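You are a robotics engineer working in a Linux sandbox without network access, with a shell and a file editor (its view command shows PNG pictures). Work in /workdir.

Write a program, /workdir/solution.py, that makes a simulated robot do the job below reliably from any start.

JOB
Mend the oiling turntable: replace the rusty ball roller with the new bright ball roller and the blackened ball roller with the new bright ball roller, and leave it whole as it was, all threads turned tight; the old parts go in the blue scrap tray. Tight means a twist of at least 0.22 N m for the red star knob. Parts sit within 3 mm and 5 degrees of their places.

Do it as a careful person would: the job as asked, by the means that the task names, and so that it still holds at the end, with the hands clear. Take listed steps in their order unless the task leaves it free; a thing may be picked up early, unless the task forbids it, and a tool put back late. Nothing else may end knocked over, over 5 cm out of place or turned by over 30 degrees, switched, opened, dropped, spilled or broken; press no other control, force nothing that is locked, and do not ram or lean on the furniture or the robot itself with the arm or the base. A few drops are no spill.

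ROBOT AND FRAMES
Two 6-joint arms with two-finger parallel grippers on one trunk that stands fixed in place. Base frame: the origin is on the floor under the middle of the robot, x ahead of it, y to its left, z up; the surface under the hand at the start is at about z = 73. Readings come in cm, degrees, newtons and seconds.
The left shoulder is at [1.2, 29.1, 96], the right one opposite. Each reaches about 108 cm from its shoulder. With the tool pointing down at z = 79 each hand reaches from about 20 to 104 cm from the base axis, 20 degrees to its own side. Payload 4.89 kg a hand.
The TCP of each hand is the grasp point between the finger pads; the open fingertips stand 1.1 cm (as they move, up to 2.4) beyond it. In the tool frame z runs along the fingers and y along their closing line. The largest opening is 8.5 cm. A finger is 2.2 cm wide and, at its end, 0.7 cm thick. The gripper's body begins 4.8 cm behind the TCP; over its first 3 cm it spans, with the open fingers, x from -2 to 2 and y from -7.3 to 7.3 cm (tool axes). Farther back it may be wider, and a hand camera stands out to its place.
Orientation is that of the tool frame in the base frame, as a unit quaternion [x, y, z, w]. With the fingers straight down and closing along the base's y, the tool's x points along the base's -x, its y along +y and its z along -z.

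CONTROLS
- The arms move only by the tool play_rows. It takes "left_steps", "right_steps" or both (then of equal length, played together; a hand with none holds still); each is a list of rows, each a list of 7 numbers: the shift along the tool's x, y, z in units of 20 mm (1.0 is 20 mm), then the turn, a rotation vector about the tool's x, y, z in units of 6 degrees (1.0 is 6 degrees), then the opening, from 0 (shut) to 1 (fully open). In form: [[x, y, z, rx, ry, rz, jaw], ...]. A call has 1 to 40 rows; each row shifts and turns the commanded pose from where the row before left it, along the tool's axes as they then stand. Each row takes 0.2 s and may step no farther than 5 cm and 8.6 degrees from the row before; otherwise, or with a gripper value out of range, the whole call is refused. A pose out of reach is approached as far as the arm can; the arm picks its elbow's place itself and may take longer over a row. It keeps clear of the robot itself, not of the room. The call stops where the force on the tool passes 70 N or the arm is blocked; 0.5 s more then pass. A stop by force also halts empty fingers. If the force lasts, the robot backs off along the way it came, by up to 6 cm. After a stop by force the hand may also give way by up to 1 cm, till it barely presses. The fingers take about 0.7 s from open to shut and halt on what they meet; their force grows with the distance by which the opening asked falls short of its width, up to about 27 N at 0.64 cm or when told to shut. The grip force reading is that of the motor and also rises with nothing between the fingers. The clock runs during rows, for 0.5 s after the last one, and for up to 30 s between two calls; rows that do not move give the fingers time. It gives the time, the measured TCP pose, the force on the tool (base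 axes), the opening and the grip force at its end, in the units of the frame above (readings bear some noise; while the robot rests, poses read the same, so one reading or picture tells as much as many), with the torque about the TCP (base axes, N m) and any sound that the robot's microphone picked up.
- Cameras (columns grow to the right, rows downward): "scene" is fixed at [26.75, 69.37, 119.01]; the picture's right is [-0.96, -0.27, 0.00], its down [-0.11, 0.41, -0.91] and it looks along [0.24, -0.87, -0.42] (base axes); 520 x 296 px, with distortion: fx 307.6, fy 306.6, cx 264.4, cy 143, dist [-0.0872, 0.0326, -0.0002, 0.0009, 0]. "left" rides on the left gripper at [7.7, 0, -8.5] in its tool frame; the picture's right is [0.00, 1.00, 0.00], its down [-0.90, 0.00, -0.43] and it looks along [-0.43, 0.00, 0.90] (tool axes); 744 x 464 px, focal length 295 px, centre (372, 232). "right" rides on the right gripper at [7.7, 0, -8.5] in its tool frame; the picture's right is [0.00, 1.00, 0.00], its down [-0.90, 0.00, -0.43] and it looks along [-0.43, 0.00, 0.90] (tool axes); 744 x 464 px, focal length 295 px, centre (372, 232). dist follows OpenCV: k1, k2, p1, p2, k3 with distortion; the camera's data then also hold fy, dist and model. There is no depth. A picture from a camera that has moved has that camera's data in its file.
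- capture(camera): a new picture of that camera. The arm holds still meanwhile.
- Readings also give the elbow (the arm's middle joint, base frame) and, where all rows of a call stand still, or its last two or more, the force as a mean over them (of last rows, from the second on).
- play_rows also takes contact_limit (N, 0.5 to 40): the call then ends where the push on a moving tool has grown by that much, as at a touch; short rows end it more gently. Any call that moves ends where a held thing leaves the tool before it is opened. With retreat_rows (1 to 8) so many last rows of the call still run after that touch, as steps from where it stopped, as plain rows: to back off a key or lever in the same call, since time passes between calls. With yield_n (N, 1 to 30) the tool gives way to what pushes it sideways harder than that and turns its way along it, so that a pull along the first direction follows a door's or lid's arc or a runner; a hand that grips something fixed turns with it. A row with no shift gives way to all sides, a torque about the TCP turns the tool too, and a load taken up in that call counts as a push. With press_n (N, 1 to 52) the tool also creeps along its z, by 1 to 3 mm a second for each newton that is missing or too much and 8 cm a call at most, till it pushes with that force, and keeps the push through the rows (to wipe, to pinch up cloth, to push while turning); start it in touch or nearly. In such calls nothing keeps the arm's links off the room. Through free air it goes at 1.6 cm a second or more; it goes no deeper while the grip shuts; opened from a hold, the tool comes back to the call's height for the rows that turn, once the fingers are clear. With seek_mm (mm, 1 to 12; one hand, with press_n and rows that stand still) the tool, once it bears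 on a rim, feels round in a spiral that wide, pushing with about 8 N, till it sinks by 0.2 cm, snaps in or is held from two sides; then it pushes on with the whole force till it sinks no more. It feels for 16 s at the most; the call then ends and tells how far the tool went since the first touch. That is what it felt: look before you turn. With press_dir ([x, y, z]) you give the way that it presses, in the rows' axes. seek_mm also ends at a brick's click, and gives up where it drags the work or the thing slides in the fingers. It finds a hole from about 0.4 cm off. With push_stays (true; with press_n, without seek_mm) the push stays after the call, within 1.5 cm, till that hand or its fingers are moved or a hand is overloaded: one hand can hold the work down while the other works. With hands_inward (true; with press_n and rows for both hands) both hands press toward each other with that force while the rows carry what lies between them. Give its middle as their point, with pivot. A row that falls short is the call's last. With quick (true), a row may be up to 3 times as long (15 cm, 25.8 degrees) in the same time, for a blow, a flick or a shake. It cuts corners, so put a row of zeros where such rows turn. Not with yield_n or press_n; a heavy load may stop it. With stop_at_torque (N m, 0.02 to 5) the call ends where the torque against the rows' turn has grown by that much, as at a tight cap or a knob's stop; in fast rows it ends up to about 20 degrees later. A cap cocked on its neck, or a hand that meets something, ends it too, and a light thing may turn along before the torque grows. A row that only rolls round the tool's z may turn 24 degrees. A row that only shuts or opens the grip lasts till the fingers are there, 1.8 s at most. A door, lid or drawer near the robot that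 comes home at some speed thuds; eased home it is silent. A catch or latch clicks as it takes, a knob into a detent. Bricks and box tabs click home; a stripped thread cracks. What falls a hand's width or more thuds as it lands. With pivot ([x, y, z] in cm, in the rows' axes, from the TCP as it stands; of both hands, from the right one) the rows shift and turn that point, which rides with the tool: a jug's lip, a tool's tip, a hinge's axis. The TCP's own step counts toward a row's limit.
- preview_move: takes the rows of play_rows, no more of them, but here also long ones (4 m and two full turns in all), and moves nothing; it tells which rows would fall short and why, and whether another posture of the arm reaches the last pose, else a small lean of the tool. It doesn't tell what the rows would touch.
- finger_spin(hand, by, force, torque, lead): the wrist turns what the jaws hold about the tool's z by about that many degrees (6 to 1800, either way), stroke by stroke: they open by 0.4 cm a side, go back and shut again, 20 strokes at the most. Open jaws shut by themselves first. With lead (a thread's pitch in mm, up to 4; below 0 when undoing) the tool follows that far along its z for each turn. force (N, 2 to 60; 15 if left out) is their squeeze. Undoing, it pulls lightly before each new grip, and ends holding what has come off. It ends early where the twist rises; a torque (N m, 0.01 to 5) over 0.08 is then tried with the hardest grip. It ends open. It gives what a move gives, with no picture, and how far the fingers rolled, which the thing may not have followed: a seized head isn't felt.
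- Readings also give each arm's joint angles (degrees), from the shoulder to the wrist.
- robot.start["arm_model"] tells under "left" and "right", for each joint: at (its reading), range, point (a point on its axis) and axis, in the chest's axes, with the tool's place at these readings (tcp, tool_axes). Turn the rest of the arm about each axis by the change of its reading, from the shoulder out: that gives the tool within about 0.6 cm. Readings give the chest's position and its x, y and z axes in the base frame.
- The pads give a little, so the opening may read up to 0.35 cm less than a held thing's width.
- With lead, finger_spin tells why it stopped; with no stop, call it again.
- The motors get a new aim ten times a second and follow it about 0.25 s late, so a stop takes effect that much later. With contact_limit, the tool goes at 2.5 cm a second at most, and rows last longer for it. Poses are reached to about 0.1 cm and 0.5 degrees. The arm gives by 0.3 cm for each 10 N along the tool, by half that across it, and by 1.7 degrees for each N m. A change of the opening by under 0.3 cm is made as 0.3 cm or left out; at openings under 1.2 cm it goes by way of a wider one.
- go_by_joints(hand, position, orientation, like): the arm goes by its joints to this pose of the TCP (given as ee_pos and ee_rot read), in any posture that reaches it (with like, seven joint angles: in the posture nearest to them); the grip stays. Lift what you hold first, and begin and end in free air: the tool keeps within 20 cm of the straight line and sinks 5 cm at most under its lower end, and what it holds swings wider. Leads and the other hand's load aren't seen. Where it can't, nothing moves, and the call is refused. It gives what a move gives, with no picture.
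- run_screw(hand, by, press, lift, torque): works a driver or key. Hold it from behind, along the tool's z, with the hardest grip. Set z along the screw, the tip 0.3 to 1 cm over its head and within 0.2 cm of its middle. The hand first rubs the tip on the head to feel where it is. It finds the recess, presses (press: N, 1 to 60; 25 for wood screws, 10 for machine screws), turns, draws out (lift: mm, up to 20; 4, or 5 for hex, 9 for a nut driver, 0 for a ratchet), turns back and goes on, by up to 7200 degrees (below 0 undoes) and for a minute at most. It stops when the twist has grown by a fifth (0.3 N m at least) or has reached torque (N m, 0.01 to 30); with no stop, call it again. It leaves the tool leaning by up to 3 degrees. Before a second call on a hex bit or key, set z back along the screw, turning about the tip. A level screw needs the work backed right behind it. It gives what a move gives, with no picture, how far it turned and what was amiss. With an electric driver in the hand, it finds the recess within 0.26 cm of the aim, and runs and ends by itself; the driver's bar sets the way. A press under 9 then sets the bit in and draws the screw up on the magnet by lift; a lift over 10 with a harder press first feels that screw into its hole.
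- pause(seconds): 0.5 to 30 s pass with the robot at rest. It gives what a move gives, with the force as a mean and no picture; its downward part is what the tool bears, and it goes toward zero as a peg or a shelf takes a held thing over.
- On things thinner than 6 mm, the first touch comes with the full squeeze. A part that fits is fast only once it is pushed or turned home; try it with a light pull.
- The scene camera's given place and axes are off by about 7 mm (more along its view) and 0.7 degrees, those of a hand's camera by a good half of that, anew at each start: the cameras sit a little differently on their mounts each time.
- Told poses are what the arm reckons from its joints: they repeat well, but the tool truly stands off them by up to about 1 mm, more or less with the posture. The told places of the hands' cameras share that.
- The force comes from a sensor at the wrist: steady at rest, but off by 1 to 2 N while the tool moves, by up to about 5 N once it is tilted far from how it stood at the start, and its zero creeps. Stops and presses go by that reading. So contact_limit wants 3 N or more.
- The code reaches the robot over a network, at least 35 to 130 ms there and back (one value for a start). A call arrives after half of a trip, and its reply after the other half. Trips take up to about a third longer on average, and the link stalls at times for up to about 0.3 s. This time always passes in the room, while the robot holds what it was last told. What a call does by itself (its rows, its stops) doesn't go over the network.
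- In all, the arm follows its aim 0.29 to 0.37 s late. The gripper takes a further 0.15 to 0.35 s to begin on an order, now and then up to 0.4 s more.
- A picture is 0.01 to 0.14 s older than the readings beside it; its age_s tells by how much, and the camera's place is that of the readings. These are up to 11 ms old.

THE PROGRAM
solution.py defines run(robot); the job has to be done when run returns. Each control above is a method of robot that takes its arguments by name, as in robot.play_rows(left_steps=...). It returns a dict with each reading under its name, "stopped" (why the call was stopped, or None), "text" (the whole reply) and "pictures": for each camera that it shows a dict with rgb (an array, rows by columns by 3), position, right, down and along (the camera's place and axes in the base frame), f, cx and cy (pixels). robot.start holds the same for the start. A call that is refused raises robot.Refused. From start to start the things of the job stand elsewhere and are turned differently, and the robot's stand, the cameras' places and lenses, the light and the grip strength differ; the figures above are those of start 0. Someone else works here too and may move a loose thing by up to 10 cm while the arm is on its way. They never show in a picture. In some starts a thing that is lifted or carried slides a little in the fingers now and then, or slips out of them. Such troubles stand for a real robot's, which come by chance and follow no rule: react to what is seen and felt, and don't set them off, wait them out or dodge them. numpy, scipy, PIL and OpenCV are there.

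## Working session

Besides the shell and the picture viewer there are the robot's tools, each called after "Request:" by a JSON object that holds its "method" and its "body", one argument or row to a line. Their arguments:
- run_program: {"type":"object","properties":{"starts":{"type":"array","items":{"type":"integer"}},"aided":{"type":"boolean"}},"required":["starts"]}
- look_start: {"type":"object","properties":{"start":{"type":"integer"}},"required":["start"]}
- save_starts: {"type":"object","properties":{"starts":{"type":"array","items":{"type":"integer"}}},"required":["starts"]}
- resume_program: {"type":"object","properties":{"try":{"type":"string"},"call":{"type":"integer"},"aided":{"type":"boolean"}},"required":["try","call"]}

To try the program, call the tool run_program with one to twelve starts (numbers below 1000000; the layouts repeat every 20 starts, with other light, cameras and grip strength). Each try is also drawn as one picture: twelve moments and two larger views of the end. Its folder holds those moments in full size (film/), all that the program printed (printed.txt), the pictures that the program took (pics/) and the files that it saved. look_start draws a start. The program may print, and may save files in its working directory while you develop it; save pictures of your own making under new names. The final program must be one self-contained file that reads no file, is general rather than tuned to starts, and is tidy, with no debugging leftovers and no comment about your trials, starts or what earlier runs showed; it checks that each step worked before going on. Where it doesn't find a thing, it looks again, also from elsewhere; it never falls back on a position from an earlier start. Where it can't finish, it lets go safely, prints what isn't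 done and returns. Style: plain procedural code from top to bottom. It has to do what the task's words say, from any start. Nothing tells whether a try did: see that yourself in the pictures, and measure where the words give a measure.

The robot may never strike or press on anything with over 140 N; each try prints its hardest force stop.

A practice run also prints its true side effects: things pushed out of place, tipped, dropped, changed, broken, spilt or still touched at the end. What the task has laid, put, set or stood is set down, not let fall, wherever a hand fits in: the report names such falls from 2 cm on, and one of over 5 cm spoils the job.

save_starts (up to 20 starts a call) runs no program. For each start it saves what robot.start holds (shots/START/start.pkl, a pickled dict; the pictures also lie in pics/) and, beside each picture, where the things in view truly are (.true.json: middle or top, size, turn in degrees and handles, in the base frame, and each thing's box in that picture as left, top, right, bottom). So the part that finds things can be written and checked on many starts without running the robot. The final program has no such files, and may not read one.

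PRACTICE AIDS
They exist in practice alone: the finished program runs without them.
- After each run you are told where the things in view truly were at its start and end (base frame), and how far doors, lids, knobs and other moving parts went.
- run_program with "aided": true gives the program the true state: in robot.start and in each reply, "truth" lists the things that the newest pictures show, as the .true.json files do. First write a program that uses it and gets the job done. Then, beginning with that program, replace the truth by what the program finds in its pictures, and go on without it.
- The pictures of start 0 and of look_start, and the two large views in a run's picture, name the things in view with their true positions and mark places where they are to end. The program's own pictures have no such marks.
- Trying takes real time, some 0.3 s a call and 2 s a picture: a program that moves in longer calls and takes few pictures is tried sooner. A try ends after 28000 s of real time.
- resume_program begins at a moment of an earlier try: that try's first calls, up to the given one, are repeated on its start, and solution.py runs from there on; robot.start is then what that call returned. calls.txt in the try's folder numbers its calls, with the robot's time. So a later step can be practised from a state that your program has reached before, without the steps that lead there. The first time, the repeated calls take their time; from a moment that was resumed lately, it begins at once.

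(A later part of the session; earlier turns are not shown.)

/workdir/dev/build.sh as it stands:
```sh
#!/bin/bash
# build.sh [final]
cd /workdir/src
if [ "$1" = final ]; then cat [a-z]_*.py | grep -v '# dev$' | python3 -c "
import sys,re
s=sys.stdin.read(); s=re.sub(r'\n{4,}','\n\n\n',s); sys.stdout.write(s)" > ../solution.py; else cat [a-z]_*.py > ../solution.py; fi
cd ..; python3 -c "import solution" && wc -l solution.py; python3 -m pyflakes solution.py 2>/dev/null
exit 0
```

Request:
{"method": "run_program", "body": {
  "starts": [75,76,77,80,81,82],
  "aided": true
}}

```text
start 75: the program ran to its end; ended at 832 s after 573 calls; force stops 0; side effects: none; picture: runs/032_start75/film.png
truly, at the start (base frame, cm): turntable base middle [52.0, -7.5, 77.6], turned -87.0 degrees; bright ball roller middle [41.3, -26.1, 74.4], turned 31.0 degrees; bright ball roller middle [40.3, -33.4, 74.4], turned 91.0 degrees; turntable disc middle [52.0, -7.5, 80.8], turned -87.0 degrees; brass bush middle [52.0, -7.5, 78.3], turned -87.0 degrees; wide washer middle [52.0, -7.5, 81.1], turned -87.0 degrees; red star knob middle [52.0, -7.5, 82.4], turned -87.0 degrees; turn scrap top [39.4, 16.9, 73.4], turned -90.0 degrees; wax brush middle [38.5, -39.5, 78.3], turned -90.0 degrees; yellow duster middle [57.0, -46.4, 75.8], its own corners [[54.4, -43.5, 73.9], [57.6, -54.3, 73.7], [56.2, -43.4, 78.1], [58.3, -37.4, 76.5]], 18% lying open; red stain bottle middle [38.5, -46.7, 77.0], turned -90.0 degrees; black stain bottle middle [31.0, -43.1, 77.0], turned -90.0 degrees; spare roller holder middle [33.6, -26.5, 73.9], turned -82.0 degrees; cork block middle [38.5, -53.9, 76.5], turned -90.0 degrees; turntable leaflet middle [76.4, -8.1, 86.3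], turned -82.0 degrees; finishing box leaflet middle [79.4, -54.5, 86.3], turned -90.0 degrees
truly, at the end (base frame, cm): turntable base middle [52.0, -7.6, 77.6], turned -87.0 degrees; turntable disc middle [51.9, -7.7, 80.8], turned -87.0 degrees; wide washer middle [52.0, -7.7, 81.1], turned -72.0 degrees; red star knob middle [52.0, -7.6, 82.4], turned 15.0 degrees; rusty ball roller middle [39.4, 19.1, 74.8], turned -73.0 degrees; blackened ball roller middle [39.3, 14.7, 74.8], turned -80.0 degrees; turn scrap top [39.4, 16.9, 73.4], turned -90.0 degrees; turntable leaflet middle [76.4, -8.1, 86.3], turned -82.0 degrees; pale drawer middle [33.5, -5.0, 77.4], turned -83.0 degrees; blue scrap tray middle [39.4, 16.9, 74.5], turned -90.0 degrees; spare roller holder middle [33.6, -26.5, 73.9], turned -82.0 degrees
Trying again: the washer left the fingers.
Trying again: the rusty roller left the fingers.
Trying again: the first new roller left the fingers.
Trying again: the blackened roller left the fingers.
The turntable is mended; the knob took a twist of at least 0.30 N m.

start 76: the program ran to its end; ended at 586 s after 384 calls; force stops 0; side effects: turn roller3 on the floor; picture: runs/032_start76/film.png
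truly, at the start (base frame, cm): turntable base middle [50.1, -17.2, 77.6], turned -91.0 degrees; bright ball roller middle [27.2, -20.1, 74.4], turned 32.0 degrees; bright ball roller middle [26.6, -28.2, 74.4], turned 115.0 degrees; turntable disc middle [50.1, -17.2, 80.8], turned -91.0 degrees; brass bush middle [50.1, -17.2, 78.3], turned -91.0 degrees; wide washer middle [50.1, -17.2, 81.1], turned -91.0 degrees; red star knob middle [50.1, -17.2, 82.4], turned -91.0 degrees; turn scrap top [39.7, 7.4, 73.4], turned 1.0 degrees; turntable leaflet middle [75.7, -4.6, 86.3], turned -94.0 degrees; yellow duster middle [52.0, -46.4, 75.8], its own corners [[49.4, -43.5, 73.9], [52.6, -54.3, 73.7], [51.2, -43.5, 78.1], [53.3, -37.4, 76.5]], 18% lying open; blue scrap tray middle [39.7, 7.4, 74.5], turned 1.0 degrees; wax brush middle [33.5, -39.5, 78.3], turned -90.0 degrees; finishing box leaflet middle [74.4, -54.5, 86.3], turned -90.0 degrees; red stain bottle middle [33.5, -46.7, 77.0], turned -90.0 degrees; finishing box middle [51.0, -55.5, 75.0], turned -90.0 degrees; pale drawer middle [28.5, -5.0, 77.4], turned -83.0 degrees
truly, at the end (base frame, cm): turntable base middle [50.1, -17.2, 77.6], turned -91.0 degrees; bright ball roller middle [27.2, -20.1, 74.4], turned 32.0 degrees; bright ball roller middle [47.9, -23.6, 75.9], turned -91.0 degrees; bright ball roller middle [55.7, -13.3, 75.9], turned -91.0 degrees; bright ball roller middle [48.2, -10.7, 75.9], turned -91.0 degrees; turntable disc middle [56.0, 19.2, 76.5], turned -91.0 degrees; brass bush middle [56.0, 19.2, 75.6], turned -91.0 degrees; wide washer middle [38.5, -4.8, 73.2], turned 140.0 degrees; red star knob middle [53.9, 1.2, 74.0], turned -64.0 degrees; rusty ball roller middle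 [37.5, 7.5, 74.8], turned -93.0 degrees; blackened ball roller middle [55.5, -21.3, 75.9], turned -91.0 degrees; turn scrap top [39.7, 7.4, 73.4], turned 1.0 degrees; turntable leaflet middle [76.1, -8.7, 86.3], turned -96.0 degrees; blue scrap tray middle [39.7, 7.4, 74.5], turned 1.0 degrees; folded green t-shirt middle [66.9, 48.6, 75.9], turned -89.0 degrees; folded green t-shirt middle [68.6, 49.1, 73.9], turned -91.0 degrees
Trying again: the washer left the fingers.
Trying again: the rusty roller left the fingers.
Trying again: the first new roller left the fingers.
Stopped because the first new roller is nowhere to be seen. Not done: replace the rusty roller; replace the blackened roller; put back the disc; put back the washer; screw the knob tight.

start 77: the program ran to its end; ended at 838 s after 570 calls; force stops 0; side effects: none; picture: runs/032_start77/film.png
truly, at the start (base frame, cm): turntable base middle [52.4, -8.7, 77.6], turned -94.0 degrees; bright ball roller middle [33.7, -24.4, 75.0], turned -76.0 degrees; bright ball roller middle [49.9, -15.0, 75.9], turned -94.0 degrees; bright ball roller middle [41.4, -25.4, 74.4], turned -132.0 degrees; turntable disc middle [52.4, -8.7, 80.8], turned -94.0 degrees; brass bush middle [52.4, -8.7, 78.3], turned -94.0 degrees; wide washer middle [52.4, -8.7, 81.1], turned -94.0 degrees; red star knob middle [52.4, -8.7, 82.4], turned -94.0 degrees; turn scrap top [40.0, 13.0, 73.4], turned -95.0 degrees; yellow duster middle [57.0, -46.4, 75.8], its own corners [[54.4, -43.5, 73.9], [57.6, -54.3, 73.7], [56.2, -43.4, 78.1], [58.3, -37.4, 76.5]], 18% lying open; blue scrap tray middle [40.0, 13.0, 74.5], turned -95.0 degrees; finishing box leaflet middle [79.4, -54.5, 86.3], turned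 -90.0 degrees; wax brush middle [38.5, -39.5, 78.3], turned -90.0 degrees; red stain bottle middle [38.5, -46.7, 77.0], turned -90.0 degrees; turntable leaflet middle [75.4, -7.7, 86.3], turned -87.0 degrees; pale drawer middle [33.5, -5.0, 77.4], turned -83.0 degrees
truly, at the end (base frame, cm): turntable base middle [52.5, -8.7, 77.6], turned -94.0 degrees; bright ball roller middle [49.9, -15.0, 75.9], turned -94.0 degrees; turntable disc middle [52.6, -8.8, 80.8], turned -94.0 degrees; brass bush middle [52.5, -8.8, 78.3], turned -95.0 degrees; wide washer middle [52.5, -8.7, 81.1], turned -110.0 degrees; red star knob middle [52.5, -8.7, 82.4], turned 32.0 degrees; rusty ball roller middle [41.8, 16.0, 74.8], turned -69.0 degrees; blackened ball roller middle [39.8, 10.7, 74.8], turned -40.0 degrees; turn scrap top [40.0, 13.0, 73.4], turned -95.0 degrees; turntable leaflet middle [75.4, -7.7, 86.3], turned -87.0 degrees; pale drawer middle [33.5, -5.0, 77.4], turned -83.0 degrees; blue scrap tray middle [40.0, 13.0, 74.5], turned -95.0 degrees; spare roller holder middle [34.3, -27.1, 73.9], turned -76.0 degrees; wax brush middle [38.5, -39.5, 78.3], turned -90.0 degrees
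Trying again: the washer left the fingers.
Trying again: the rusty roller left the fingers.
Trying again: a finger met something beside the rusty roller.
Trying again: a finger met something beside the rusty roller.
Trying again: the first new roller left the fingers.
Trying again: the blackened roller left the fingers.
The turntable is mended; the knob took a twist of at least 0.30 N m.

start 80: the program ran to its end; ended at 931 s after 621 calls; force stops 0; side effects: none; picture: runs/032_start80/film.png
truly, at the start (base frame, cm): turntable base middle [53.8, -9.4, 77.6], turned -92.0 degrees; bright ball roller middle [35.0, -33.1, 74.4], turned -126.0 degrees; bright ball roller middle [41.5, -23.1, 74.4], turned 75.0 degrees; turntable disc middle [53.8, -9.4, 80.8], turned -92.0 degrees; brass bush middle [53.8, -9.4, 78.3], turned -92.0 degrees; wide washer middle [53.8, -9.4, 81.1], turned -92.0 degrees; red star knob middle [53.8, -9.4, 82.4], turned -92.0 degrees; turn scrap top [38.9, 15.9, 73.4], turned -61.0 degrees; yellow duster middle [57.0, -46.4, 75.8], its own corners [[54.4, -43.5, 73.9], [57.6, -54.3, 73.7], [56.2, -43.4, 78.1], [58.3, -37.4, 76.5]], 18% lying open; wax brush middle [38.5, -39.5, 78.3], turned -90.0 degrees; blue scrap tray middle [38.9, 15.9, 74.5], turned -61.0 degrees; turntable leaflet middle [80.6, -9.2, 86.3], turned -94.0 degrees; folded green t-shirt middle [71.8, 48.6, 75.9], turned -89.0 degrees; red stain bottle middle [38.5, -46.7, 77.0], turned -90.0 degrees; finishing box leaflet middle [79.4, -54.5, 86.3], turned -90.0 degrees; folded green t-shirt middle [73.5, 49.1, 73.9], turned -91.0 degrees
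truly, at the end (base frame, cm): turntable base middle [53.8, -9.4, 77.6], turned -92.0 degrees; turntable disc middle [53.8, -9.4, 80.8], turned -93.0 degrees; wide washer middle [53.8, -9.3, 81.1], turned -112.0 degrees; red star knob middle [53.8, -9.4, 82.4], turned 34.0 degrees; rusty ball roller middle [34.1, 18.1, 74.8], turned -77.0 degrees; blackened ball roller middle [39.3, 14.1, 74.8], turned -97.0 degrees; turn scrap top [38.2, 15.8, 73.4], turned -58.0 degrees; turntable leaflet middle [80.6, -9.2, 86.3], turned -94.0 degrees; pale drawer middle [33.5, -5.0, 77.4], turned -83.0 degrees; blue scrap tray middle [38.2, 15.8, 74.5], turned -58.0 degrees; spare roller holder middle [34.9, -20.9, 73.9], turned -93.0 degrees; wax brush middle [38.5, -39.5, 78.3], turned -90.0 degrees
Trying again: the washer left the fingers.
Trying again: the rusty roller left the fingers.
Trying again: a finger met something beside the rusty roller.
Trying again: a finger met something beside the rusty roller.
Trying again: the first new roller left the fingers.
Trying again: the blackened roller left the fingers.
The turntable is mended; the knob took a twist of at least 0.30 N m.

start 81: the program ran to its end; ended at 1045 s after 752 calls; force stops 0; side effects: none; picture: runs/032_start81/film.png
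truly, at the start (base frame, cm): turntable base middle [49.1, -18.5, 77.6], turned -80.0 degrees; bright ball roller middle [28.0, -27.6, 75.0], turned -87.0 degrees; bright ball roller middle [34.4, -38.7, 74.4], turned -47.0 degrees; turntable disc middle [49.1, -18.5, 80.8], turned -80.0 degrees; brass bush middle [49.1, -18.5, 78.3], turned -80.0 degrees; wide washer middle [49.1, -18.5, 81.1], turned -80.0 degrees; red star knob middle [49.1, -18.5, 82.4], turned -80.0 degrees; yellow duster middle [52.0, -51.4, 75.8], its own corners [[49.4, -48.5, 73.9], [52.6, -59.3, 73.7], [51.2, -48.4, 78.1], [53.3, -42.4, 76.5]], 18% lying open; wax brush middle [33.5, -44.5, 78.3], turned -90.0 degrees; finishing box leaflet middle [74.4, -59.5, 86.3], turned -90.0 degrees; turntable leaflet middle [72.7, -11.4, 86.3], turned -90.0 degrees; red stain bottle middle [33.5, -51.7, 77.0], turned -90.0 degrees; finishing box middle [51.0, -60.5, 75.0], turned -90.0 degrees; cork block middle [33.5, -58.9, 76.5], turned -90.0 degrees; yellow oil bottle middle [33.5, -66.1, 77.8], turned -90.0 degrees; blue scrap tray middle [32.0, 12.2, 74.5], turned -66.0 degrees
truly, at the end (base frame, cm): turntable base middle [49.1, -18.5, 77.6], turned -80.0 degrees; turntable disc middle [49.1, -18.6, 80.8], turned -80.0 degrees; wide washer middle [49.2, -18.6, 81.1], turned -72.0 degrees; red star knob middle [49.1, -18.5, 82.4], turned 23.0 degrees; rusty ball roller middle [31.1, 14.2, 74.8], turned -56.0 degrees; blackened ball roller middle [33.1, 10.1, 74.8], turned 113.0 degrees; turn scrap top [32.0, 12.2, 73.4], turned -66.0 degrees; turntable leaflet middle [72.7, -11.4, 86.3], turned -90.0 degrees; pale drawer middle [29.2, -10.7, 77.4], turned -89.0 degrees; spare roller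 holder middle [28.0, -30.5, 73.9], turned -86.0 degrees; blue scrap tray middle [32.0, 12.2, 74.5], turned -66.0 degrees; wax brush middle [33.5, -44.5, 78.3], turned -90.0 degrees; yellow duster middle [52.0, -51.4, 75.8], its own corners [[49.4, -48.5, 73.9], [52.6, -59.3, 73.7], [51.2, -48.4, 78.1], [53.3, -42.4, 76.5]], 18% lying open
Trying again: the washer left the fingers.
Trying again: the rusty roller left the fingers.
Trying again: the first new roller left the fingers.
Trying again: the blackened roller left the fingers.
Trying again: a finger met something beside the blackened roller.
Trying again: a finger met something beside the blackened roller.
Trying again: a finger met something beside the blackened roller.
Trying again: a finger met something beside the blackened roller.
Trying again: a finger met something beside the blackened roller.
Trying again: a finger met something beside the blackened roller.
Trying again: a finger met something beside the blackened roller.
Trying again: a finger met something beside the blackened roller.
Trying again: a part is not where it was last seen.
The turntable is mended; the knob took a twist of at least 0.30 N m.

start 82: the program ran to its end; ended at 830 s after 570 calls; force stops 0; side effects: none; picture: runs/032_start82/film.png
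truly, at the start (base frame, cm): turntable base middle [52.3, -13.8, 77.6], turned -82.0 degrees; bright ball roller middle [32.5, -18.2, 75.0], turned -98.0 degrees; bright ball roller middle [31.7, -23.7, 75.0], turned -98.0 degrees; turntable disc middle [52.3, -13.8, 80.8], turned -82.0 degrees; brass bush middle [52.3, -13.8, 78.3], turned -82.0 degrees; wide washer middle [52.3, -13.8, 81.1], turned -82.0 degrees; red star knob middle [52.3, -13.8, 82.4], turned -82.0 degrees; turn scrap top [41.4, 16.0, 73.4], turned -73.0 degrees; finishing box leaflet middle [79.4, -49.5, 86.3], turned -90.0 degrees; turntable leaflet middle [76.7, -0.1, 86.3], turned -92.0 degrees; yellow duster middle [57.0, -41.4, 75.8], its own corners [[54.4, -38.5, 73.9], [57.6, -49.3, 73.7], [56.2, -38.5, 78.1], [58.3, -32.4, 76.5]], 18% lying open; blue scrap tray middle [41.4, 16.0, 74.5], turned -73.0 degrees; pale drawer middle [33.5, 0.0, 77.4], turned -83.0 degrees; finishing box middle [56.0, -50.5, 75.0], turned -90.0 degrees; cork block middle [38.5, -48.9, 76.5], turned -90.0 degrees; red stain bottle middle [38.5, -41.7, 77.0], turned -90.0 degrees
truly, at the end (base frame, cm): turntable base middle [52.3, -13.9, 77.6], turned -82.0 degrees; turntable disc middle [52.3, -14.0, 80.8], turned -82.0 degrees; wide washer middle [52.3, -14.0, 81.1], turned -99.0 degrees; red star knob middle [52.3, -13.9, 82.4], turned -31.0 degrees; rusty ball roller middle [40.8, 18.3, 74.8], turned -70.0 degrees; blackened ball roller middle [42.0, 14.1, 74.8], turned -68.0 degrees; turn scrap top [41.4, 16.0, 73.4], turned -73.0 degrees; turntable leaflet middle [76.7, -0.1, 86.3], turned -92.0 degrees; pale drawer middle [33.5, 0.0, 77.4], turned -83.0 degrees; spare roller holder middle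 [32.1, -21.0, 73.9], turned -98.0 degrees; blue scrap tray middle [41.4, 16.0, 74.5], turned -73.0 degrees; wax brush middle [38.5, -34.5, 78.3], turned -90.0 degrees; yellow duster middle [57.0, -41.4, 75.8], its own corners [[54.4, -38.5, 73.9], [57.6, -49.3, 73.7], [56.2, -38.5, 78.1], [58.3, -32.4, 76.5]], 18% lying open; red stain bottle middle [38.5, -41.7, 77.0], turned -90.0 degrees; black stain bottle middle [31.0, -38.1, 77.0], turned -90.0 degrees
Trying again: the washer left the fingers.
Trying again: the rusty roller left the fingers.
Trying again: the first new roller left the fingers.
Trying again: the blackened roller left the fingers.
The turntable is mended; the knob took a twist of at least 0.30 N m.
```

```bash
cd /workdir; g(){ echo "=== $1"; grep -E "MISHAP|STOP|SHORT|GAVE|FOUND|DROPPING|pose|attitude|set down|closed|SOUND|=====" runs/032_start$1/log.txt | sed -n "/DROPPING $2/,/=====/p" | cut -c1-175 | head -$3; }; g 76 first 5; g 77 rusty 12; g 80 rusty 12;  g 81 black 44
```

```text
=== 76
 373.6 #273 DROPPING first new roller [0.66 0.2  0.17 0.65] p [ 26.79 -28.22  10.35] F [0.7, 0.3, -1.2] Tz 0.02 gap 2.81 gf 24.8 J7 63.0 
 376.6 #275 MISHAP the first new roller left the fingers p [ 26.83 -28.22  11.33] F [0.5, 0.4, -0.1] Tz 0.01 gap 0.0 gf 20.2 J7 63.0 
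 403.4 #294    pose 0.08 [ 17.22 -35.48   2.1 ] [-0.96 -0.05 -0.28]
 428.0 #308    pose 0.1 [ 32.22 -34.39   1.33] [-0.01 -0.89 -0.46]
 451.4 #322    pose 0.0 [ 33.77 -31.61   2.15] [0. 0. 1.]
=== 77
 314.9 #224 DROPPING rusty roller [0.98 0.82 0.44 0.39] p [40.11 15.06  8.97] F [0.7, -0.3, -0.6] Tz 0.02 gap 2.75 gf 33.8 J7 30.2 
 318.6 #226 MISHAP the rusty roller left the fingers p [40.12 15.08 10.03] F [0.3, 0.2, -0.2] Tz -0.02 gap 0.0 gf 27.2 J7 30.3 
 330.2 #237    pose 0.39 [42.11 16.06  1.92] [0.85 0.44 0.28]
 330.2 #237 FOUND rusty roller [42.11 16.06  0.22] [0.85 0.44 0.28] T [41.8, 16.0, 74.8] y-69.0 t75
 336.0 #243 attitude rusty roller [42.11 16.06  1.92] -152.66 0.0 room 0.02
 346.8 #247 MISHAP a finger met something beside the rusty roller p [42.1  16.08  5.13] F [0.2, -0.2, 1.4] Tz 0.0 gap 4.4 gf 0.4 J7 -134.2 stopped in row 6 (left hand): the fo
 359.4 #258    pose 0.36 [42.08 16.03  1.92] [0.85 0.44 0.28]
 359.4 #258 FOUND rusty roller [42.08 16.03  0.22] [0.85 0.44 0.28] T [41.8, 16.0, 74.8] y-69.0 t75
 364.9 #264 attitude rusty roller [42.08 16.03  1.92] 27.34 0.0 room 0.01
 373.4 #267 MISHAP a finger met something beside the rusty roller p [42.12 16.01  5.12] F [1.1, 0.3, 1.2] Tz -0.01 gap 4.45 gf 0.4 J7 45.3 stopped in row 7 (left hand): the fo
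 383.7 #277    pose 0.36 [42.05 16.07  1.98] [0.85 0.44 0.28]
 383.7 #277 FOUND rusty roller [42.05 16.07  0.27] [0.85 0.44 0.28] T [41.8, 16.0, 74.8] y-69.0 t75
=== 80
 317.3 #221 DROPPING rusty roller [0.85 0.54 0.88 0.6 ] p [37.76 17.77  9.03] F [0.6, -0.2, -0.9] Tz 0.0 gap 2.75 gf 42.8 J7 28.2 
 320.8 #223 MISHAP the rusty roller left the fingers p [37.77 17.82 10.06] F [0.1, -0.1, -0.6] Tz 0.0 gap 0.0 gf 31.5 J7 27.5 
 332.6 #234    pose 0.33 [34.23 18.2   1.92] [0.83 0.52 0.21]
 332.6 #234 FOUND rusty roller [34.23 18.2   0.22] [0.83 0.52 0.21] T [34.1, 18.1, 74.8] y-77.0 t75
 338.5 #240 attitude rusty roller [34.23 18.2   1.92] -147.91 0.0 room 0.0
 348.9 #244 MISHAP a finger met something beside the rusty roller p [34.28 18.14  5.18] F [0.4, 0.2, 0.3] Tz 0.0 gap 4.45 gf 0.1 J7 -129.3 stopped in row 6 (left hand): the fo
 361.8 #255    pose 0.32 [34.2  18.17  1.92] [0.83 0.52 0.21]
 361.8 #255 FOUND rusty roller [34.2  18.17  0.22] [0.83 0.52 0.21] T [34.1, 18.1, 74.8] y-77.0 t75
 367.6 #261 attitude rusty roller [34.2  18.17  1.92] 32.09 0.0 room 0.0
 377.0 #265 MISHAP a finger met something beside the rusty roller p [34.23 18.16  5.18] F [0.7, -0.2, 0.1] Tz 0.01 gap 4.45 gf 0.4 J7 51.3 stopped in row 6 (left hand): the fo
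 388.9 #276    pose 0.33 [34.24 18.16  1.92] [0.83 0.52 0.21]
 388.9 #276 FOUND rusty roller [34.24 18.16  0.22] [0.83 0.52 0.21] T [34.1, 18.1, 74.8] y-77.0 t75
=== 81
 446.2 #332 DROPPING blackened roller [0.3  0.37 0.42 0.43] p [32.8  10.08 13.92] F [-0.2, -0.4, 0.5] Tz 0.01 gap 2.76 gf 23.6 J7 31.7 
 449.9 #334 MISHAP the blackened roller left the fingers p [32.86 10.15 14.97] F [-1.4, 0.6, 1.2] Tz 0.0 gap 0.0 gf 19.7 J7 30.9 
 467.8 #353    pose 0.36 [26.01 -4.76  1.63] [-0.4  -0.85  0.35]
 467.8 #353 FOUND blackened roller [26.01 -4.76 -0.08] [-0.4  -0.85  0.35] T [26.2, -4.4, 74.4] y155.0 t75
 473.8 #359 attitude blackened roller [26.01 -4.76  1.63] 65.09 0.0 room 0.0
 480.4 #362 MISHAP a finger met something beside the blackened roller p [26.04 -4.83 11.04] F [-1.6, 0.5, 2.1] Tz 0.01 gap 4.4 gf 0.0 J7 116.6 stopped in row 12 (left hand): t
 491.5 #373    pose 0.34 [26.08 -4.64  1.63] [-0.45 -0.86  0.24]
 491.5 #373 FOUND blackened roller [26.08 -4.64 -0.08] [-0.45 -0.86  0.24] T [26.2, -4.4, 74.4] y155.0 t75
 497.5 #379 attitude blackened roller [26.08 -4.64  1.63] -117.82 0.0 room 0.0
 506.2 #382 MISHAP a finger met something beside the blackened roller p [26.2  -4.7   7.16] F [-1.0, 0.3, 1.6] Tz 0.01 gap 4.44 gf 0.0 J7 -66.8 stopped in row 20 (left hand): 
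 517.7 #393    pose 0.36 [26.03 -4.81  1.63] [-0.45 -0.79  0.41]
 517.7 #393 FOUND blackened roller [26.03 -4.81 -0.08] [-0.45 -0.79  0.41] T [26.2, -4.4, 74.4] y155.0 t75
 523.6 #399 attitude blackened roller [26.03 -4.81  1.63] 60.35 0.0 room 0.0
 532.1 #402 MISHAP a finger met something beside the blackened roller p [26.02 -4.82  7.14] F [-0.3, 0.6, 1.7] Tz 0.03 gap 4.32 gf 0.0 J7 111.7 stopped in row 20 (left hand): 
 543.3 #413    pose 0.36 [26.1  -4.65  1.5 ] [-0.45 -0.86  0.24]
 543.3 #413 FOUND blackened roller [26.1  -4.65 -0.21] [-0.45 -0.86  0.24] T [26.2, -4.4, 74.4] y155.0 t75
 549.3 #419 attitude blackened roller [26.1  -4.65  1.5 ] -27.82 0.0 room 0.0
 556.3 #421 MISHAP a finger met something beside the blackened roller p [26.35 -4.48  7.17] F [-0.7, 0.4, 2.2] Tz 0.01 gap 4.44 gf 0.2 J7 23.0 stopped in row 19 (left hand): t
 566.2 #431    pose 0.36 [26.03 -4.82  1.63] [-0.45 -0.79  0.41]
 566.2 #431 FOUND blackened roller [26.03 -4.82 -0.08] [-0.45 -0.79  0.41] T [26.2, -4.4, 74.4] y155.0 t75
 572.1 #437 attitude blackened roller [26.03 -4.82  1.63] -119.65 0.0 room 0.0
 581.0 #440 MISHAP a finger met something beside the blackened roller p [26.05 -4.79  7.13] F [-1.0, 1.1, 1.9] Tz 0.02 gap 4.36 gf 0.1 J7 -67.7 stopped in row 20 (left hand): 
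 592.7 #451    pose 0.36 [26.03 -4.8   1.63] [-0.45 -0.79  0.41]
 592.7 #451 FOUND blackened roller [26.03 -4.8  -0.08] [-0.45 -0.79  0.41] T [26.2, -4.4, 74.4] y155.0 t75
 598.6 #457 attitude blackened roller [26.03 -4.8   1.63] 60.35 0.0 room 0.0
 606.9 #460 MISHAP a finger met something beside the blackened roller p [26.05 -4.79  7.13] F [-0.9, 0.8, 1.9] Tz 0.02 gap 4.4 gf 0.0 J7 111.9 stopped in row 20 (left hand): t
 618.2 #471    pose 0.35 [26.08 -4.8   1.63] [-0.45 -0.79  0.41]
 618.2 #471 FOUND blackened roller [26.08 -4.8  -0.08] [-0.45 -0.79  0.41] T [26.2, -4.4, 74.4] y155.0 t75
 624.2 #477 attitude blackened roller [26.08 -4.8   1.63] -119.65 0.0 room 0.0
 632.9 #480 MISHAP a finger met something beside the blackened roller p [26.09 -4.78  7.09] F [-1.5, 1.9, 1.9] Tz 0.0 gap 4.4 gf 0.0 J7 -68.1 stopped in row 20 (left hand): th
 644.5 #491    pose 0.36 [26.1  -4.71  1.5 ] [-0.45 -0.86  0.24]
 644.5 #491 FOUND blackened roller [26.1  -4.71 -0.21] [-0.45 -0.86  0.24] T [26.2, -4.4, 74.4] y155.0 t75
 650.5 #498 attitude blackened roller [26.1  -4.71  1.5 ] -27.82 0.0 room 0.0
 657.5 #500 MISHAP a finger met something beside the blackened roller p [26.36 -4.49  7.19] F [-1.1, 0.6, 2.7] Tz 0.0 gap 4.4 gf 0.2 J7 23.6 stopped in row 19 (left hand): the
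 667.4 #510    pose 0.36 [26.1  -4.69  1.5 ] [-0.45 -0.86  0.24]
 667.4 #510 FOUND blackened roller [26.1  -4.69 -0.21] [-0.45 -0.86  0.24] T [26.2, -4.4, 74.4] y155.0 t75
 673.5 #517 attitude blackened roller [26.1  -4.69  1.5 ] -27.82 0.0 room 0.0
 685.1 #521 closed blackened roller p [26.22 -4.48  3.28] F [-0.6, 0.0, 1.1] Tz 0.01 gap 2.96 gf 24.0 J7 23.7 
 690.3 #524 attitude blackened roller [32.86 10.19  0.4 ] -70.0 0.0 room 1.34
 699.6 #529 set down blackened roller [0. 0. 0.] -0.25 p [33.09 10.19  3.64] F [0.3, 0.1, 1.7] Tz 0.02 gap 2.96 gf 23.7 J7 -39.4 stopped in row 10 (left hand): the force on th
 712.2 #541    pose 0.38 [32.85 10.    1.92] [-0.92 -0.29  0.27]
 712.2 #541 FOUND blackened roller [32.85 10.    0.22] [-0.92 -0.29  0.27] T [33.1, 10.1, 74.8] y113.0 t75
 722.3 #550 FOUND second new roller [ 34.39 -38.72  -0.06]  T [34.4, -38.7, 74.4] y-47.0 t0
 722.3 #551 attitude second new roller [ 34.39 -38.72   3.69] -80.0 0.0 room 1.54
```

```bash
cd /workdir; sed -i "s/^DROPS = .*/DROPS = {}  # dev/" src/a_head.py; bash dev/build.sh; grep -n "^DROPS" solution.py
```

```text
1505 solution.py
88:DROPS = {}  # dev
```

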